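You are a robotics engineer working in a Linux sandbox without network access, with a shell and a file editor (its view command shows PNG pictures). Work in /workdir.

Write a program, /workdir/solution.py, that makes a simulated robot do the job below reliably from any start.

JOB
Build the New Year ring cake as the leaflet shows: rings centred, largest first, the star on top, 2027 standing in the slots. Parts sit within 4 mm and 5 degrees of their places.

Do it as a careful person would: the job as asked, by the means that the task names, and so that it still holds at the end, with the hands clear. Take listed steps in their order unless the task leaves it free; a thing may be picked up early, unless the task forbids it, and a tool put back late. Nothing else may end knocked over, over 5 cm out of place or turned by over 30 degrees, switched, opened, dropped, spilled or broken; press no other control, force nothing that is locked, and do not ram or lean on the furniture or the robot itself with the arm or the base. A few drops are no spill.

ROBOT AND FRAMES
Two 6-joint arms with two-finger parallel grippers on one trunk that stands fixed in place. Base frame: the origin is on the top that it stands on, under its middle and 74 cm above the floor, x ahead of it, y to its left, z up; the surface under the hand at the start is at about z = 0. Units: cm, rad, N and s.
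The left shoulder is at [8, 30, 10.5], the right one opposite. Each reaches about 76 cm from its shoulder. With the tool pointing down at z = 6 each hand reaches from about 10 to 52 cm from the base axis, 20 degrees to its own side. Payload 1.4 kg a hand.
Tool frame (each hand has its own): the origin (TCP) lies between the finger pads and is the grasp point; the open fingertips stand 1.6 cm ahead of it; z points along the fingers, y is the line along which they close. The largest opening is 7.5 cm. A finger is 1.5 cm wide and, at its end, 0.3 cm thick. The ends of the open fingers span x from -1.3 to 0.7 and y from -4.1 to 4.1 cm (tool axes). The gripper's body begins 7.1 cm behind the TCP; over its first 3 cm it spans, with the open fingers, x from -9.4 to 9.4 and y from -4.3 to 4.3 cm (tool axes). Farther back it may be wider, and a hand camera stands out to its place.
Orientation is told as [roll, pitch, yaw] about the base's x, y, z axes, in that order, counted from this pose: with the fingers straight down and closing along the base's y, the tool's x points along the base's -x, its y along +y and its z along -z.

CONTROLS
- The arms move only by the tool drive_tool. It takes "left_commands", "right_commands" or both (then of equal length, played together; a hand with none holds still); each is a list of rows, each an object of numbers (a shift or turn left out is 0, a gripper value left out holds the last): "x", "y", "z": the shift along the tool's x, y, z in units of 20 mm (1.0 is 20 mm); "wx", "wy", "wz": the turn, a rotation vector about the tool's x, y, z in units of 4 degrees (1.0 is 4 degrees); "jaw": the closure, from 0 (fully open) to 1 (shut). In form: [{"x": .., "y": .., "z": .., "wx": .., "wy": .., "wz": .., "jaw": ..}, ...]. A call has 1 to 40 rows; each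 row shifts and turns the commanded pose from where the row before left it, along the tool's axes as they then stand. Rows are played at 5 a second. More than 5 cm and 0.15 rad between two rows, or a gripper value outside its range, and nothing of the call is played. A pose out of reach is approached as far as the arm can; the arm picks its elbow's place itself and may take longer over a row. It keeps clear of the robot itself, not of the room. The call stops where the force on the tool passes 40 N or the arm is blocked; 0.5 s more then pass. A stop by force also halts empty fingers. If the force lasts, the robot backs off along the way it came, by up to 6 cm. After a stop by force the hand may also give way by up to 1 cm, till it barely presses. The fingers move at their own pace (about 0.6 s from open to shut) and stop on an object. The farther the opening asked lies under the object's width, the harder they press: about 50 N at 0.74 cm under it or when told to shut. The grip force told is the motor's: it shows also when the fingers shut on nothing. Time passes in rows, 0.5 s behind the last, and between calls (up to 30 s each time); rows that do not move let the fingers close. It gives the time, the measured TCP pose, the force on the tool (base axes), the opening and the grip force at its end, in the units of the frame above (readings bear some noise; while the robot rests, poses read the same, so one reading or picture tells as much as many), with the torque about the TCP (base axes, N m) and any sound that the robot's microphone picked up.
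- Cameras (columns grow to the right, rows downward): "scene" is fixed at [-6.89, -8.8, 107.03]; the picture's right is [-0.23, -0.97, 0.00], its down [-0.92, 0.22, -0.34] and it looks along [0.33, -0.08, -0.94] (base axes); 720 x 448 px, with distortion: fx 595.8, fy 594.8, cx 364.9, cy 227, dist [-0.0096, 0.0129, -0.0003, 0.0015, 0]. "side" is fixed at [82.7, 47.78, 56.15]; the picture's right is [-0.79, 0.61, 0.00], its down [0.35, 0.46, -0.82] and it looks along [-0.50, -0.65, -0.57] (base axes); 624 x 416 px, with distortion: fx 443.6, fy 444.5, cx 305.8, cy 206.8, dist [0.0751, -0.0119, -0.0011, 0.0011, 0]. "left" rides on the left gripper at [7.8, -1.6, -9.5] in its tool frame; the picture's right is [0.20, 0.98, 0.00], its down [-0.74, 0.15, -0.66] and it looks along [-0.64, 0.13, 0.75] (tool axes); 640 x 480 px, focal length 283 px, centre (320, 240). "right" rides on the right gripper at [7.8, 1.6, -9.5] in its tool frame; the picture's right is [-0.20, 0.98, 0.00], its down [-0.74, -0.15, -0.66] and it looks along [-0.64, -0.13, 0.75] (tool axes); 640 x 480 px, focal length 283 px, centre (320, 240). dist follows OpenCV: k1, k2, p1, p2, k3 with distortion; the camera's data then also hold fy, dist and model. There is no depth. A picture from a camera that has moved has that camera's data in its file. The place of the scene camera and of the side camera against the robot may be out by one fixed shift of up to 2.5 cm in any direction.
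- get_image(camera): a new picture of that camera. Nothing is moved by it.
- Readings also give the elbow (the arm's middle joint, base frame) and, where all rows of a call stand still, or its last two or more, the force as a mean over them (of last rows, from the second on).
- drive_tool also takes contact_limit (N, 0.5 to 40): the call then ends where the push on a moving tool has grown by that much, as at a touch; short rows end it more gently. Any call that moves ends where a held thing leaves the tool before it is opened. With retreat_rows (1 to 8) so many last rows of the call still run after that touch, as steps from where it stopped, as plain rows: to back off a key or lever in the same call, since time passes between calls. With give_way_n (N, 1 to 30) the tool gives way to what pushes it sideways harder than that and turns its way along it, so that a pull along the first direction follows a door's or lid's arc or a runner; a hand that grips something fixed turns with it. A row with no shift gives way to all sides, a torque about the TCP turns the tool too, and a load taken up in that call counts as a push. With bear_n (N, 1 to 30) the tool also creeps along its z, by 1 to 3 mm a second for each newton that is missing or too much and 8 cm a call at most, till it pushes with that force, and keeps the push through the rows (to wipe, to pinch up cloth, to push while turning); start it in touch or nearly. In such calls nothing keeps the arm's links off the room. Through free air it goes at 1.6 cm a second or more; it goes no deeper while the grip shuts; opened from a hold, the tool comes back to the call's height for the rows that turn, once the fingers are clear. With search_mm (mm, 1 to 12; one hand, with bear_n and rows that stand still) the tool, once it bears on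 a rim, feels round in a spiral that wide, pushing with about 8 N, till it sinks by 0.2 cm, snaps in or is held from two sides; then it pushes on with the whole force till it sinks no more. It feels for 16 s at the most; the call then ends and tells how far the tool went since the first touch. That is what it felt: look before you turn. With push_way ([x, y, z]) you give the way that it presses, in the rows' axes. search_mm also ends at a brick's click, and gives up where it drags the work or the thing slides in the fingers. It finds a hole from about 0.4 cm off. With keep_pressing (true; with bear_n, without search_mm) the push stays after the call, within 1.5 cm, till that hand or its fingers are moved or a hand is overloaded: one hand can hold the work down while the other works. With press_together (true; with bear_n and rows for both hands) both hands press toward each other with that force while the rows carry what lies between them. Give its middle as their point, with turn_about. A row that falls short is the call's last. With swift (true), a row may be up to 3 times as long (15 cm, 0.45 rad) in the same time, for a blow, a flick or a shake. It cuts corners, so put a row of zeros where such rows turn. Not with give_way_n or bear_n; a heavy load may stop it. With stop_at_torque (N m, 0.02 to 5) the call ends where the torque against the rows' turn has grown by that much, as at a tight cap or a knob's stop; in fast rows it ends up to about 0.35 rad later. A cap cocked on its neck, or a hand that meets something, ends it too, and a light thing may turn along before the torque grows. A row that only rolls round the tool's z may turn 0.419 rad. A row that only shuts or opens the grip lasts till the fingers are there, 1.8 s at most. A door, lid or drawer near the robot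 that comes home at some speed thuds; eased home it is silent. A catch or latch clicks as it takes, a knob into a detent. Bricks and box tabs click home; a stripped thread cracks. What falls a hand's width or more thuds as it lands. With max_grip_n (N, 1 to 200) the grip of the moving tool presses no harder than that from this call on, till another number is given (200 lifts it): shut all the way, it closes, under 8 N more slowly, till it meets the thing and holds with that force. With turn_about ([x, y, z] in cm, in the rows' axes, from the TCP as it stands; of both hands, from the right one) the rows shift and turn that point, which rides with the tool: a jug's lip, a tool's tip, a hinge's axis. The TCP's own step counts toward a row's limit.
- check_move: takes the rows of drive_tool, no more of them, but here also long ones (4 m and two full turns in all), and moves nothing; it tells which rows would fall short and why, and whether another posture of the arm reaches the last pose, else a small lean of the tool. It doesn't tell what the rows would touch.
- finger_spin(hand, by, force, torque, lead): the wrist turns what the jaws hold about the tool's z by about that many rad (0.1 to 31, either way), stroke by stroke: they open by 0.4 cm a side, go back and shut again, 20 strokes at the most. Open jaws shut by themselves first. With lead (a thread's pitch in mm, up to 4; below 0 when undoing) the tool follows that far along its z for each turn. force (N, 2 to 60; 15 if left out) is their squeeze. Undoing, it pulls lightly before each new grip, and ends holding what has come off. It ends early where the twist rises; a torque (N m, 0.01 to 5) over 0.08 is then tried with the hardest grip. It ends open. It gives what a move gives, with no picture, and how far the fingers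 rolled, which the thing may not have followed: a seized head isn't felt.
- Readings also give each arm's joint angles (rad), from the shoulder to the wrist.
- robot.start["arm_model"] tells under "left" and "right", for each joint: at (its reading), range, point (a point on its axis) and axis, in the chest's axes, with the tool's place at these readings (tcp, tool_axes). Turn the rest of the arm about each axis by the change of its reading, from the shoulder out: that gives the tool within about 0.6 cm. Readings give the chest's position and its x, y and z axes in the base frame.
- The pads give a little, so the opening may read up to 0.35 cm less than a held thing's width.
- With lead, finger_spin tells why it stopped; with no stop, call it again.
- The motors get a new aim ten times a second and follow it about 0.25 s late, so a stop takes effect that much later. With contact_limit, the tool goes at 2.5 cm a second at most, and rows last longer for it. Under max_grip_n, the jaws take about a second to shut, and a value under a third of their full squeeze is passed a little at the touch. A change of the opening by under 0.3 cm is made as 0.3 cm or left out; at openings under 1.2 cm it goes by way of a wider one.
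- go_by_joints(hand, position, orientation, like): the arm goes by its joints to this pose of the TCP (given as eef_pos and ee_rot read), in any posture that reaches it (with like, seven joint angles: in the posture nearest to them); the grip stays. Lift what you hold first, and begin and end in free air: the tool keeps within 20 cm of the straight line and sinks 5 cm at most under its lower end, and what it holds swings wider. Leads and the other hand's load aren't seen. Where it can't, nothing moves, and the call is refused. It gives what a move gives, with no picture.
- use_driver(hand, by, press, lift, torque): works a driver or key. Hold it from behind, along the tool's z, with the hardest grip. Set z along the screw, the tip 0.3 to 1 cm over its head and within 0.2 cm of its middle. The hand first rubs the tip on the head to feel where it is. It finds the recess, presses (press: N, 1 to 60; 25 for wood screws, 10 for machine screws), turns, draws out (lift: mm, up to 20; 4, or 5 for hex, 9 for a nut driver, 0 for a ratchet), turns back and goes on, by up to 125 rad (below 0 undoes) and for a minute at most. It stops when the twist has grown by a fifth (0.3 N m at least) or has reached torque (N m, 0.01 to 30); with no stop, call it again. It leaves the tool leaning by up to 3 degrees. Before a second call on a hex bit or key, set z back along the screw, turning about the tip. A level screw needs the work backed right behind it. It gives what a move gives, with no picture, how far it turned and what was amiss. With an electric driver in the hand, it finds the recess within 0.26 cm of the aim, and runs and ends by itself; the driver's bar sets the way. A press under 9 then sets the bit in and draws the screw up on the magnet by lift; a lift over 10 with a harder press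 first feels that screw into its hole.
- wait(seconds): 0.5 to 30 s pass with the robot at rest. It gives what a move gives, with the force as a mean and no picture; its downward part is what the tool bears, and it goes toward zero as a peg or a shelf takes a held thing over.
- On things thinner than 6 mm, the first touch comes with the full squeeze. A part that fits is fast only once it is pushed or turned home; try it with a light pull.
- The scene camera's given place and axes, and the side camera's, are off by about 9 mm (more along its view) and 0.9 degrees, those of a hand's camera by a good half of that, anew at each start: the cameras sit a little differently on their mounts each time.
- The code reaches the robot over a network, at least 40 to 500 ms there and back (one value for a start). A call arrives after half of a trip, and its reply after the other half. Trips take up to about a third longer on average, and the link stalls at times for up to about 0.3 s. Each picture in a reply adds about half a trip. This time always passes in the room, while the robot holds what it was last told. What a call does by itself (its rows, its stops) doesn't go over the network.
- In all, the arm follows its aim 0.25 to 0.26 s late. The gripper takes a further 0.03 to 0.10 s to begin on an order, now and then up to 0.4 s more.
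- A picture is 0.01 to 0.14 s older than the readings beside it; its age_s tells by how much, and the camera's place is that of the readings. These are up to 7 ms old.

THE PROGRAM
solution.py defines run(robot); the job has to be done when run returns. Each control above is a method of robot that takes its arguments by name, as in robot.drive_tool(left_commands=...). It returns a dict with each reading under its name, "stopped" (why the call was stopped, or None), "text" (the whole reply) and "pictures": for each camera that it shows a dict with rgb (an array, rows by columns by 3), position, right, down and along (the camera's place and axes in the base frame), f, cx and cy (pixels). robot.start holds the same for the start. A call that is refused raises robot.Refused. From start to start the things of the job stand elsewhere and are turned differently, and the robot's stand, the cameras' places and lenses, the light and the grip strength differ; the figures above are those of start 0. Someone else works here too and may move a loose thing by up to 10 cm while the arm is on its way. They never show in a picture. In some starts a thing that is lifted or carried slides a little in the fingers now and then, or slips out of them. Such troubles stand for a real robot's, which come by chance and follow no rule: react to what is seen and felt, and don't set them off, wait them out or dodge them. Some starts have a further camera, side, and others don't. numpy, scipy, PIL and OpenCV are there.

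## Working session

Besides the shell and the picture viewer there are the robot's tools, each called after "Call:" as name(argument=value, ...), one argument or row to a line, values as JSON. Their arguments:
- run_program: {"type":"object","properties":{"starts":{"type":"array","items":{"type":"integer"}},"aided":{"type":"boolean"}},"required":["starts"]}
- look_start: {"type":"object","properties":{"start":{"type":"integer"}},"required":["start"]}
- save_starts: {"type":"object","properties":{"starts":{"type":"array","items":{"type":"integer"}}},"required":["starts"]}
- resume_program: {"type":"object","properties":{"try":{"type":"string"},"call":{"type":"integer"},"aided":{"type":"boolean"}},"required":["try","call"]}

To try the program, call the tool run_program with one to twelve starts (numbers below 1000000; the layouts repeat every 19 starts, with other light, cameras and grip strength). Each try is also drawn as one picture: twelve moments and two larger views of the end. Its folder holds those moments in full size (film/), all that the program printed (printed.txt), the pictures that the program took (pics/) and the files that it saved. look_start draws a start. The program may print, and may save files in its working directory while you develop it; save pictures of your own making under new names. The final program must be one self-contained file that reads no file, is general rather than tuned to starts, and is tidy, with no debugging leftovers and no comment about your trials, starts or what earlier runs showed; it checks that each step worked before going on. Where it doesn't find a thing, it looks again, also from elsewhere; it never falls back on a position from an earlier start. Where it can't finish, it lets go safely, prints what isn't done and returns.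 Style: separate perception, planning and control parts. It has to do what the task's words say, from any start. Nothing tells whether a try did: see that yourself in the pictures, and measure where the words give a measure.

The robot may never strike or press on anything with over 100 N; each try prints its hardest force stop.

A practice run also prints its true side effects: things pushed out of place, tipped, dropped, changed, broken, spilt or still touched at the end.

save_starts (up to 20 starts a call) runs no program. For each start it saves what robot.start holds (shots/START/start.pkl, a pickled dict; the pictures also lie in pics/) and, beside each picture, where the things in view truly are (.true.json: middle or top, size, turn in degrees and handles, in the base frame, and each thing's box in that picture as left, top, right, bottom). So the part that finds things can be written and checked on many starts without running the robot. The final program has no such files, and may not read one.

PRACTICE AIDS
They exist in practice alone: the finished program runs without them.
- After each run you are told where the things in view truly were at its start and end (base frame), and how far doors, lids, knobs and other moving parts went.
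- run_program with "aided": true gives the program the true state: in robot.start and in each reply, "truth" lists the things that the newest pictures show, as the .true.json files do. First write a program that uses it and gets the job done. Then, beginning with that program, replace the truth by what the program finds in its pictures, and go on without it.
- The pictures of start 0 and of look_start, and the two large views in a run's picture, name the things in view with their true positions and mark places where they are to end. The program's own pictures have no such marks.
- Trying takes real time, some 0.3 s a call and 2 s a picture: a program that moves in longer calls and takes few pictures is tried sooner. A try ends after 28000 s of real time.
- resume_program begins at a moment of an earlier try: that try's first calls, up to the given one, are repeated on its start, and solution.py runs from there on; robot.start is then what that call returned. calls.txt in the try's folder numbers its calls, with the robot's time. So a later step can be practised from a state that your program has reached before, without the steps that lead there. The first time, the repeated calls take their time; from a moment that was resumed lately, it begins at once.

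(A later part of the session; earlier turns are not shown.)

```bash
cd /workdir; ls; wc -l src/*; ls dev; ls runs 2>/dev/null | tail -20
```

```text
__pycache__
dev
pics
runs
shots
solution.py
src
start0
v
   133 src/10_geometry.py
   168 src/20_arm_model.py
   236 src/30_parts.py
   319 src/40_view.py
   133 src/42_board.py
    92 src/44_ring.py
   136 src/46_solid.py
   258 src/48_parts_seen.py
   425 src/60_plan.py
   196 src/70_arm.py
   312 src/75_handling.py
   299 src/80_builder.py
  2707 total
_res.py
a1.py
a10.py
a2.py
a3.py
a4.py
a5.py
a6.py
a7.py
a8.py
a9.py
arm0.py
b1.py
b10.py
b11.py
b12.py
b13.py
b14.py
b15.py
b16.py
b17.py
b18.py
b2.py
b3.py
b4.py
b5.py
b6.py
b7.py
b8.py
b9.py
build.sh
c1.py
c2.py
c3.py
c4.py
cal1.pkl
crop.py
drop.py
e1.py
e2.py
ed.py
exp1.py
exp2.py
exp3.py
exp4.py
finger.pkl
g1.py
g2.py
g3.py
g4.py
g5.py
g6.py
h.py
h_truth.py
k1.py
k2.pkl
k2.py
k3.py
k4.py
k5.py
k6.py
k7.py
kin.py
lib.py
lib_043.py
m1.py
m2.py
m3.py
m4.py
m5.py
m6.py
mont.py
r1.py
r2.py
r3.py
r4.py
r5.py
r6.py
resume.sh
s1.py
s16.pkl
s2.py
s3.py
s4.py
s5.py
show.py
sol_031.py
st.py
sum.sh
t1.py
t10.py
t11.py
t12.py
t13.py
t14.py
t2.py
t3.py
t4.py
t5.py
t6.py
t7.py
t8.py
t9.py
t_common.py
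tr.sh
trace.txt
v1.py
vis0.py
w1.py
w2.py
w3.py
w4.py
w5.py
w6.py
w7.py
031_start110
031_start113
031_start7
031_start9
032_start113
033_start113
034_start113
035_start9
036_start9
037_start110
037_start113
037_start9
038_start9
039_start3
039_start9
040_start9
041_start110
041_start9
042_start9
043_start110
```

```bash
cd /workdir; cat src/80_builder*; cat dev/h.py dev/drop.py dev/resume.sh dev/build.sh
```

```text
# ======================================================================================
# Control: looking for things
# ======================================================================================


TIME_ALLOWED = 2480.0


class Scout:
    """Finds the board and the parts: roughly from afar, then exactly with a hand's camera."""

    LOOKOUT = np.array([0.0, -0.05, 1.5, 1.45, np.pi / 2, 0.0])

    def __init__(self, robot, arms, table):
        self.robot, self.arms, self.table = robot, arms, table
        self.first_overview = []
        self.corrections = {camera: np.eye(4) for camera in ("scene", "side")
                            if camera in robot.start["pictures"]}

    def mind_the_time(self):
        if max(arm.time for arm in self.arms) > TIME_ALLOWED:
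            raise Defeat("the time is up")

    def park(self, but=None):
        for arm in self.arms:
            if arm is not but and length(arm.joints - arm.parked) > 0.3:
                arm.go(arm.parked, self.table.room())

    def overviews(self):
        """Views of the whole table: by the fixed cameras, then by the raised hands."""
        for camera, correction in self.corrections.items():
            self.park()
            picture = self.robot.get_image(camera=camera)["pictures"][camera]
            yield camera, fixed_view(picture, correction)
        for arm in self.arms:
            self.park(but=arm)
            arm.go(self.LOOKOUT, self.table.room())
            yield arm.side, arm.look()

    def find_board(self):
        for camera, view in itertools.chain(self.overviews(), self.overviews()):
            if (seen := find_board(view)) is not None:
                return camera, view, seen
        raise Defeat("the board is nowhere to be seen")

    def survey(self):
        table = self.table
        camera, view, seen = self.find_board()
        table.board = levelled(seen, 0.0)
        view = view.moved(table.board @ inverse(seen))
        if camera in self.corrections:
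            self.corrections[camera] = table.board @ inverse(seen)
        spots = spots_about(origin(table.board) + TRAY_TOP * UP, 60.0, 0.35)
        for ring in table.rings:
            scores = spot_ring(view, ring, spots)
            if scores.max() > 0.88:
                ring.pose = shift(*spots[scores > scores.max() - 0.02].mean(0))
                ring.lost = False
        table.map_ground()
        self.first_overview = [(camera, view)]
        distances = [length(origin(arm.foot) - origin(table.board)) for arm in self.arms]
        for arm, distance in zip(self.arms, distances):
            arm.handicap = min((distance - min(distances)) / 10, 2.0)

    def take_stock(self):
        """While the board is bare: calibrates the arms, and finds the parts and their trays."""
        table = self.table
        for arm in sorted(self.arms, key=lambda arm: -arm.handicap):
            if not arm.calibration.sightings:
                self.park(but=arm)
                arm.calibrate(table)
        self.find_all()
        table.map_ground()
        for rings in table.batches():
            _, view = self.look_at(np.mean([origin(ring.pose) for ring in rings], 0), [], self.arms)
            yaw = measure_heading(view, rings, yaw_of(table.board) - np.pi / 2) if view else 0.0
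            for ring in rings:
                ring.pose = upright(*origin(ring.pose), yaw)
        zero, seven = table.figures[YEAR.index("0")], table.figures[YEAR.index("7")]
        if zero.pose[:3, 0] @ seven.pose[:3, 0] < 0:
            zero.pose = zero.pose @ turn("z", np.pi)
        table.map_trays()

    def find_all(self):
        for part in self.table.parts:
            self.find(part, self.first_overview)
        self.first_overview = []

    def hints(self, part, views):
        """Places where the part may be, the likeliest first."""
        table = self.table
        if part.pose is not None:
            yield origin(part.pose)
        spots = spots_about(WORKPLACE + TRAY_TOP * UP, REACH, 0.4)
        astray = np.maximum(outside(region_around(table.ground), spots), 0)
        spots, astray = spots[astray < 20], astray[astray < 20]
        for _, view in itertools.chain(views, self.overviews()):
            if isinstance(part, Ring):
                scores = spot_ring(view, part, spots)
            else:
                view = view.moved()
                for other in table.known():
                    hide_part(view, other, other.pose, 4)
                scores = spot_solids(view, spots)
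            yield from peaks(spots, scores - 0.015 * astray, 1 if isinstance(part, Ring) else 3)

    def find(self, part, views):
        if not part.lost:
            return
        part.searches += 1
        for spot in self.hints(part, views):
            eyes, arms = [], self.arms
            while len(eyes) < 3:
                arm, view = self.look_at(spot, eyes, arms)
                if view is None:
                    break
                eyes, arms = [*eyes, view.eye], [arm]
                if len(eyes) > 1:
                    self.examine(spot, arm.views)
                if not part.lost:
                    part.searches = 0
                    return
        raise (Trouble if part.searches < 2 else Defeat)(f"{part.name} is nowhere to be seen")

    def look_at(self, target, eyes, arms, front=None):
        """The arm that can look at the target best, and its view; None if it is out of reach."""
        self.mind_the_time()
        room = self.table.room()
        (cost, joints), arm = min(((plan_view(arm, target, eyes, room, front), arm)
                                   for arm in arms), key=lambda plan: plan[0][0])
        if not np.isfinite(cost):
            return arm, None
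        self.park(but=arm)
        arm.go(joints, room)
        arm.views.append(arm.look())
        return arm, arm.views[-1]

    def examine(self, spot, views):
        """Takes note of all the lost parts that the views show near the spot."""
        table = self.table
        for view, part in itertools.product(views, table.known()):
            if not isinstance(part, Ring):
                hide_part(view, part, part.pose)
        kinds = {part.name: part for part in table.parts if part.lost}.values()
        views, taken = [view.among(table.known()) for view in views], []
        for kind, pose in recognise(views, kinds, table.search_spots(spot, 11.0), table.known()):
            part = next((part for part in table.parts if part.lost and part.name == kind.name), None)
            if part and not any(part.clashes(pose, other) for other in taken):
                part.pose, part.lost = straightened(pose), False
                taken.append(part)
                table.in_doubt |= table.over_board(pose)

    def inspect(self):
        """Measures anew all that is on the board, from more sides while any is not seen well."""
        table, views, eyes = self.table, [], []
        parts, stack = table.on_board(), table.stack()
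        middle, top = (origin(table.rings[level].goal(table.board))
                       for level in (len(stack) // 2, len(stack) * 4 // 5))
        slots = apply(table.board, (SLOT_AHEAD + 2, 0.0, 5.0)), UP - table.board[:3, 0]
        poses = {}
        for target, front in [slots if table.toppings() else (middle, None), (top, None)] * 2:
            if (view := self.look_at(target, eyes, self.arms, front)[1]) is None:
                continue
            eyes.append(view.eye)
            if (error := board_error(view, table.board, stack, table.toppings())) is not None:
                views.append(view.moved(inverse(error)))
            if len(views) > 1:
                poses = {part: measure_in_views([view.among(table.others(part)) for view in views],
                                                part, 0.6) for part in parts}
                if all(pose is not None for pose in poses.values()):
                    break
        table.in_doubt = False
        if not views:
            return self.follow_board()
        for part, pose in poses.items():
            bears_load = any(poses.get(other) is not None and tilt_of(poses[other]) < 0.06
                             for other in table.covering(part, part.pose, 0.6))
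            part.lost = pose is None and not bears_load
            part.pose = part.pose if pose is None else pose

    def follow_board(self):
        """Finds the board again, and takes it that what stood on it has gone along."""
        table = self.table
        seen = levelled(self.find_board()[2], 0.0)
        for part in table.on_board():
            part.pose = seen @ inverse(table.board) @ part.pose
        table.board = seen


# ======================================================================================
# Control: the job
# ======================================================================================


class Builder:
    MOVES_PER_PART = 12
    TROUBLES = 25

    def __init__(self, robot):
        self.robot = robot
        self.arms = [Arm(robot, "right"), Arm(robot, "left")]
        self.table = Table([arm.foot for arm in self.arms])
        self.scout = Scout(robot, self.arms, self.table)
        self.figures = []
        self.inspected = False

    def build(self):
        for arm in self.arms:
            arm.wake()
        self.scout.survey()
        for _ in range(self.TROUBLES):
            try:
                while self.step():
                    self.scout.mind_the_time()
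                return
            except (Trouble, self.robot.Refused) as trouble:
                print(f"Trouble: {trouble}")
        raise Defeat("too much has gone wrong")

    def step(self):
        """Does the next thing that the job needs; tells whether there was any."""
        table = self.table
        if table.in_doubt:
            self.scout.inspect()
            self.inspected = True
        elif not table.trays:
            self.scout.take_stock()
        elif len(table.known()) < len(table.parts):
            self.scout.find_all()
        elif (part := self.next_part()) is not None:
            self.advance(part)
        else:
            table.in_doubt = not self.inspected
            return table.in_doubt
        return True

    def in_place(self, part):
        if part.lost:
            return False
        aside, up, turned_by = part.offset(self.table.board)
        settled = part.nudges > 1 or self.table.covering(part, part.pose, 0.6)
        return aside < (0.42 if settled else part.aim) and up < 0.4 and turned_by < 0.07

    def next_part(self):
        """The first part, in the leaflet's order, that is not in its place."""
        table = self.table
        for part in [*table.rings, table.star]:
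            if not self.in_place(part):
                return part
        if not self.figures:
            for figure, slot in plan_figures(self.arms, table):
                figure.slot = slot
                self.figures.append(figure)
        return next((figure for figure in self.figures if not self.in_place(figure)), None)

    def advance(self, part):
        """Takes one step toward putting the part in its place."""
        table = self.table
        first = table.next_to_move(part)
        plan = plan_move(self.arms, table, first, aside=first is not part)
        if not np.isfinite(plan.cost):
            raise Defeat(f"{first.name} is out of reach")
        self.scout.park(but=plan.arm)
        first.moves += 1
        if first.moves > self.MOVES_PER_PART:
            raise Defeat(f"{first.name} does not get to its place")
        first.nudges += length(origin(plan.goal) - origin(first.pose)) < NUDGE
        for arm in self.arms:
            arm.views.clear()
        self.inspected = False
        handling = (RingHandling if isinstance(first, Ring) else SolidHandling)(table, first, plan)
        pick = handling.pick
        try:
            handling.run()
        except (Trouble, self.robot.Refused):
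            first.failed_picks.append(pick)
            table.in_doubt |= table.over_board(first.pose) and bool(table.stack())
            raise

    def finish(self):
        """Lets go, takes the hands away and tells what is not done."""
        try:
            for arm in self.arms:
                if arm.holding:
                    arm.release(FULL_OPENING)
            self.scout.park()
        except (Trouble, self.robot.Refused) as trouble:
            print(f"The arms could not be parked: {trouble}")
        left = [part.name for part in self.table.parts if not self.in_place(part)]
        print(f"Not in place: {', '.join(left)}." if left else "The cake is built.")


def run(robot):
    builder = Builder(robot)
    try:
        builder.build()
    except (Defeat, Trouble, robot.Refused) as defeat:
        print(f"Giving up: {defeat}")
    builder.finish()
# ---- dev harness: logging
import pickle, builtins, traceback, time as _time
np.set_printoptions(precision=2, suppress=True, linewidth=190)
_f = open('trace.txt', 'w')
LOG = []; LAST = {}; TRUTH = {}; CUR = {}
def tr(*a): builtins.print('%4.0f' % LAST.get('time', 0), *a, file=_f, flush=True)
def print(*a): tr('!!', *a); builtins.print(*a)
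def _key(t):
    return t['name'] + ('%.1f' % max(t['size']) if 'ring' in t['name'] else '')
def _merge(tt):
    twos = [t for t in tt if 'two' in t['name']]
    new = {_key(t): t for t in tt if 'two' not in t['name']}
    if 'two0' not in TRUTH:
        new.update({'two%d' % i: t for i, t in enumerate(twos)})
    else:
        ks = [k for k in ('two0', 'two1') if k in TRUTH]
        best = min(itertools.permutations(('two0', 'two1'), len(twos)), key=lambda p: sum(length(np.subtract(TRUTH[k]['centre'], t['centre'])) if k in TRUTH else 5 for k, t in zip(p, twos)))
        new.update(dict(zip(best, twos)))
    for k, t in new.items():
        if k in TRUTH and k != CUR.get('key') and (length(np.subtract(TRUTH[k]['centre'], t['centre'])) > .25 or abs(TRUTH[k]['tilt'] - t['tilt']) > 4):
            tr('   ** MOVED', k, TRUTH[k]['centre'], TRUTH[k]['yaw'], '->', t['centre'], t['yaw'], 'tilt', t['tilt'])
        TRUTH[k] = t
def key_of(p):
    if isinstance(p, Ring): return 'almond ring%.1f' % (2 * p.radius)
    if isinstance(p, Star): return 'chocolate star topper'
    if p.digit != '2': return 'chocolate figure ' + {'0': 'zero', '7': 'seven'}[p.digit]
    at = CUR.get('at') if CUR.get('part') is p else None
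    at = p.pose if at is None else at
    return min(('two0', 'two1'), key=lambda k: length(TRUTH[k]['centre'] - apply(at, p.centre)) if k in TRUTH and at is not None else 99)
def _pair(table): CUR['at'] = None
def true_board():
    B = TRUTH['slate cake board']; return upright(*B['centre'][:2], 0, np.radians(B['yaw'] + 90))
def true_of(p):
    return TRUTH.get(key_of(p)) if TRUTH else None
def err(p, pose):
    t = true_of(p)
    CUR['at'] = pose if CUR.get('part') is p else CUR.get('at'); t = true_of(p)
    if isinstance(p, Figure) and p.digit == '2' and TRUTH: t = min((TRUTH[k] for k in ('two0', 'two1') if k in TRUTH), key=lambda t: length(t['centre'] - apply(pose, p.centre)))
    if not t: return ''
    c = apply(CUR['table'].board @ inverse(true_board()), t['centre'])
    mid = {Ring: .7, Star: 3.45, Figure: 2.9}[type(p)]
    return 'err %s T%d/%d' % (apply(pose, mid * UP) - c, np.degrees(tilt_of(pose)), t['tilt'])
def off(p):
    t = true_of(p)
    if not t: return ''
    g = p.goal(true_board()); return 'OFF %s z%.1f T%d Y%d' % ((t['centre'] - origin(g))[:2], t['foot_top_z'][0] - g[2, 3], t['tilt'], t['yaw'] - TRUTH['slate cake board']['yaw'])
_note = Arm.note
def note(self, reply):
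    _note(self, reply); LAST.update(reply)
    if reply.get('truth'): _merge(reply['truth'])
Arm.note = note
_picture = Arm.picture
def picture(self):
    reply = self.robot.get_image(camera=self.side); pic = reply['pictures'][self.side]
    if reply.get('truth'): _merge(reply['truth'])
    p = CUR.get('part'); table = CUR['table']
    LOG.append(dict(tag=CUR.get('tag'), side=self.side, pic=dict(pic, rgb=cv2.imencode('.png', pic['rgb'], [cv2.IMWRITE_PNG_COMPRESSION, 1])[1]), q=self.readings, cam=self.calibration.camera(self.readings), tool=self.tool, opening=self.opening, truth=dict(TRUTH), time=LAST['time'],
                    part=table.parts.index(p) if p else None, poses=[q.pose for q in table.parts], board=table.board))
    return pic
Arm.picture = picture
def wrap_method(cls, name, after=None, before=None):
    f = getattr(cls, name)
    def g(self, *a, **k):
        old = CUR.get('tag'); CUR['tag'] = name
        if before: before(self, *a, **k)
        try: r = f(self, *a, **k)
        finally: CUR['tag'] = old
        if after: after(self, r, *a, **k)
        return r
    setattr(cls, name, g)
_measure_resting = measure_resting
def measure_resting(view, part, guess, doubt, tilt=0.02):
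    f = _measure_resting(view, part, guess, doubt, tilt)
    if CUR.get('tag') in ('examine', 'inspect'): CUR.setdefault('fits', []).append('%s %.2f/%d' % (part.name[-4:], f.share, f.count)); return f
    tr('    #%d rest %.1f  %.2f/%d' % (len(LOG) - 1, doubt, f.share, f.count), 'step', origin(f.pose) - origin(guess), err(part, f.pose), off(part) if CUR.get('done') else '')
    return f
measure_resting_dev = measure_resting
_update = Held.update
def update(self, view, tool, may_jump=True):
    before = self.values.copy(); s = _update(self, view, tool, may_jump); a = CUR['arm']
    LOG[-1].update(held=before, after=self.values.copy(), planned=self.planned, pinch=self.pinch)
    tr('    #%d held %.2f' % (len(LOG) - 1, s), '%.2f/%.0f' % (a.opening, LAST[a.side + '_grip_force']), self.values[:7], err(self.part, tool @ self.shape(self.values)), off(self.part) if length(origin(tool)[:2] - origin(CUR['h'].goal)[:2]) < 10 else '')
    return s
Held.update = update
def _start(self):
    CUR['at'] = None; CUR.update(part=self.part, key=key_of(self.part) if TRUTH else None, arm=self.arm, h=self, done=False); g = self.plan.grasp
    tr(self.part.name, self.arm.side, 'cost %.1f width %.1f pitch %.1f' % (self.plan.cost, self.grip.width, np.arctan2(g[2, 0], -g[2, 2])), origin(self.part.pose), '->', origin(self.goal))
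wrap_method(Handling, 'run', before=_start)
wrap_method(Handling, 'let_go', before=lambda self: CUR.update(done=True))
wrap_method(Handling, 'track')
wrap_method(Arm, 'lower', after=lambda self, r, tool, *a: tr('    lowered to %.2f' % (self.tool[2, 3] - tool[2, 3]), np.array(LAST[self.side + '_ft_force'])))
for _c in (SolidHandling, RingHandling): wrap_method(_c, 'find_seat', after=lambda self, r, v, s: tr('        seat', r if r is None else origin(r) - origin(s), CUR.pop('b', '')))
wrap_method(Handling, 'sight', after=lambda self, r, d: tr('        judged', origin(self.part.pose) - origin(self.part.goal(self.table.board)), CUR.pop('b', '')) if CUR['done'] else 0)
_measure_board = measure_board
def measure_board(*a):
    f = _measure_board(*a); CUR['b'] = 'board %.2f/%d' % (f.share, f.count); return f
wrap_method(Arm, 'calibrate', after=lambda self, r, t: tr('calibrated', self.side, len(self.calibration.sightings), self.calibration.values[:2], np.degrees(self.calibration.values[2:8])))
_evidence = evidence
def evidence(v, p, pose):
    r = _evidence(v, p, pose); CUR.setdefault('ev', []).append('%s:%d' % (p.name.split()[-1], r.sum())); return r
_recognise = recognise
def recognise(*a):
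    r = _recognise(*a); fits = CUR.pop('fits', [])
    CUR['lost'] = [p for p in CUR['table'].parts if p.lost]; tr('    #%d recognise' % (len(LOG) - 1), *CUR.pop('ev', []))
    return r
wrap_method(Scout, 'examine', after=lambda *a: [tr('      found', p.name, origin(p.pose), 'Y%d' % np.degrees(yaw_of(p.pose)), err(p, p.pose)) for p in CUR['lost'] if not p.lost])
wrap_method(Scout, 'look_at', before=lambda self, t, b, *a: tr('look_at', t, len(b)))
_measure_heading = measure_heading
def measure_heading(v, rings, u):
    CUR['tag'] = 'examine'; y = _measure_heading(v, rings, u); CUR['tag'] = None; tr('heading %.1f' % np.degrees(y), (true_of(rings[0]) or {}).get('yaw'), *CUR.pop('fits', [])); return y
_fixed_view = fixed_view
def fixed_view(pic, c):
    v = _fixed_view(pic, c); LOG.append(dict(tag='scene', pic=dict(pic, rgb=cv2.imencode('.png', pic['rgb'])[1]), truth=dict(TRUTH), cam=v.pose)); return v
_init = Builder.__init__
def init(self, robot): _init(self, robot); CUR['table'] = self.table; CUR['builder'] = self
Builder.__init__ = init
def _inspected(self, r):
    tr('   inspected #%d' % (len(LOG) - 1), *['%s:%s' % (p.name.replace(' cm ring', '').split()[-1], 'LOST' if p.lost else '%.2f' % p.offset(self.table.board)[0] + ('/' + err(p, p.pose)[4:] if TRUTH and 0 else '')) for p in self.table.parts if p.pose is not None and self.table.over_board(p.pose)])
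wrap_method(Scout, 'inspect', after=_inspected, before=lambda self: CUR.update(key=None))
_measure_stacked = measure_stacked
def measure_stacked(view, ring, guess, doubt):
    f = _measure_stacked(view, ring, guess, doubt)
    if CUR.get('tag') != 'inspect': tr('        stacked', ring.name[4:8], '%.2f/%d' % (f.share, f.count), f.values[:2], err(ring, f.pose))
    return f
def _tip(self):
    tr('        tip %.2f' % (fingertip_height(self.arm.tool, self.arm.opening) - self.goal[2, 3]), 'hover %.2f' % self.hover)
wrap_method(RingHandling, 'align', after=lambda self, r, s: _tip(self))
class Proxy:
    def __init__(self, robot): self.__dict__.update(_r=robot, start=robot.start, Refused=robot.Refused, count=0)
    def __getattr__(self, name):
        def call(**k):
            self.count += 1
            return getattr(self._r, name)(**k)
        return call
STATES = []; RESUME = None
PART_KEYS = ('pose', 'lost', 'slot', 'moves', 'nudges', 'failed_picks')
def _checkpoint(self):
    t = self.table
    STATES.append(copy.deepcopy(dict(call=self.robot.count, time=LAST['time'], model=self.robot.start['arm_model'], cams=list(self.scout.corrections), corrections=self.scout.corrections,
        parts=[{k: v for k, v in vars(p).items() if k in PART_KEYS} for p in t.parts], table={k: getattr(t, k) for k in ('board', 'ground', 'trays', 'in_doubt')}, figures=[t.parts.index(f) for f in self.figures],
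        arms=[dict({k: getattr(a, k) for k in ('aim', 'friction', 'handicap')}, cal=vars(a.calibration)) for a in self.arms], truth=TRUTH)))
    tr('-- state %d call %d' % (len(STATES) - 1, self.robot.count))
wrap_method(Builder, 'step', before=_checkpoint)
def _restore(self):
    s = RESUME; t = self.table
    for p, d in zip(t.parts, s['parts']): vars(p).update(d)
    vars(t).update(s['table']); self.figures = [t.parts[i] for i in s['figures']]; self.scout.corrections = s['corrections']; TRUTH.update(s['truth'])
    for a, d in zip(self.arms, s['arms']): vars(a.calibration).update(d.pop('cal')); vars(a).update(d)
_run = run
def run(robot):
    robot = Proxy(robot)
    if RESUME:
        robot.count = RESUME['call']; robot.start = dict(robot.wait(seconds=.5), arm_model=RESUME['model'], pictures=dict.fromkeys(RESUME['cams']))
        Arm.wake = lambda self: None; Scout.survey = lambda self: _restore(CUR['builder'])
    _merge(robot.start.get('truth', [])); t0 = _time.process_time()
    try: _run(robot)
    except Exception: tr(traceback.format_exc()); builtins.print(traceback.format_exc()[-300:])
    finally:
        CUR['key'] = None; b = CUR['builder']
        if TRUTH:
            b.arms[0].note(robot.wait(seconds=.5))
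            _pair(b.table)
            for p in b.table.parts: tr('END', p.name, off(p))
        tr('cpu %.0f' % (_time.process_time() - t0))
        pickle.dump(STATES, open('states.pkl', 'wb'))
        pickle.dump(dict(log=LOG, cal={a.side: (a.calibration.seen_mount, a.calibration.values) for a in b.arms}), open('log.pkl', 'wb'))
# practice only: lets parts fall on purpose, to exercise the recovery
DROP = dict(kinds=(Figure,), chance=1.0, seed=1, each=1)
_rng = {}
_carry = Handling.carry
def carry(self, tool):
    p = self.part; r = _rng.setdefault('r', np.random.default_rng(DROP['seed']))
    if isinstance(p, DROP['kinds']) and getattr(p, 'drops', 0) < DROP['each'] and r.random() < DROP['chance'] and getattr(p, 'level', 9) >= DROP.get('level', 0):
        p.drops = getattr(p, 'drops', 0) + 1; CUR['drop'] = r.uniform(*DROP.get('span', (0.15, 0.95)))
    _carry(self, tool)
Handling.carry = carry
_play = Arm.play
def play(self, rows, **options):
    share = CUR.pop('drop', None)
    if share is None: return _play(self, rows, **options)
    k = int(share * (len(rows) - 2)); n = len(rows); rows = [dict(r) for r in rows[:k + 2]]; rows[k]['jaw'] = jaw_for(self.opening + 1.0)
    _play(self, rows, max_grip_n=200.0); self.holding = False; self.anchor(self.readings)
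    self.note(self.robot.wait(seconds=1.0)); t = true_of(CUR['part'])
    tr('   DROPPED in row %d/%d at' % (k, n), origin(self.tool), t and (t['centre'], t['yaw'], t['tilt']))
    raise Trouble('let fall')
Arm.play = play
#!/bin/bash
# resume.sh RUN STATE [extra.py]
cd /workdir; python3 - $1 $2 <<'PY'
import pickle,sys,base64
s=pickle.load(open(f'/workdir/runs/{sys.argv[1]}/states.pkl','rb'))[int(sys.argv[2])]
open('/workdir/dev/_res.py','w').write('import base64\nRESUME = pickle.loads(base64.b64decode(%r))\n'%base64.b64encode(pickle.dumps(s)))
print('call',s['call'],'time',s['time'])
PY
dev/build.sh dev/h.py dev/_res.py $3
#!/bin/bash
# build.sh [extra.py]
cd /workdir; cat src/[0-9]*.py > dev/lib.py; cat dev/lib.py $@ > solution.py; python3 -m py_compile solution.py
```

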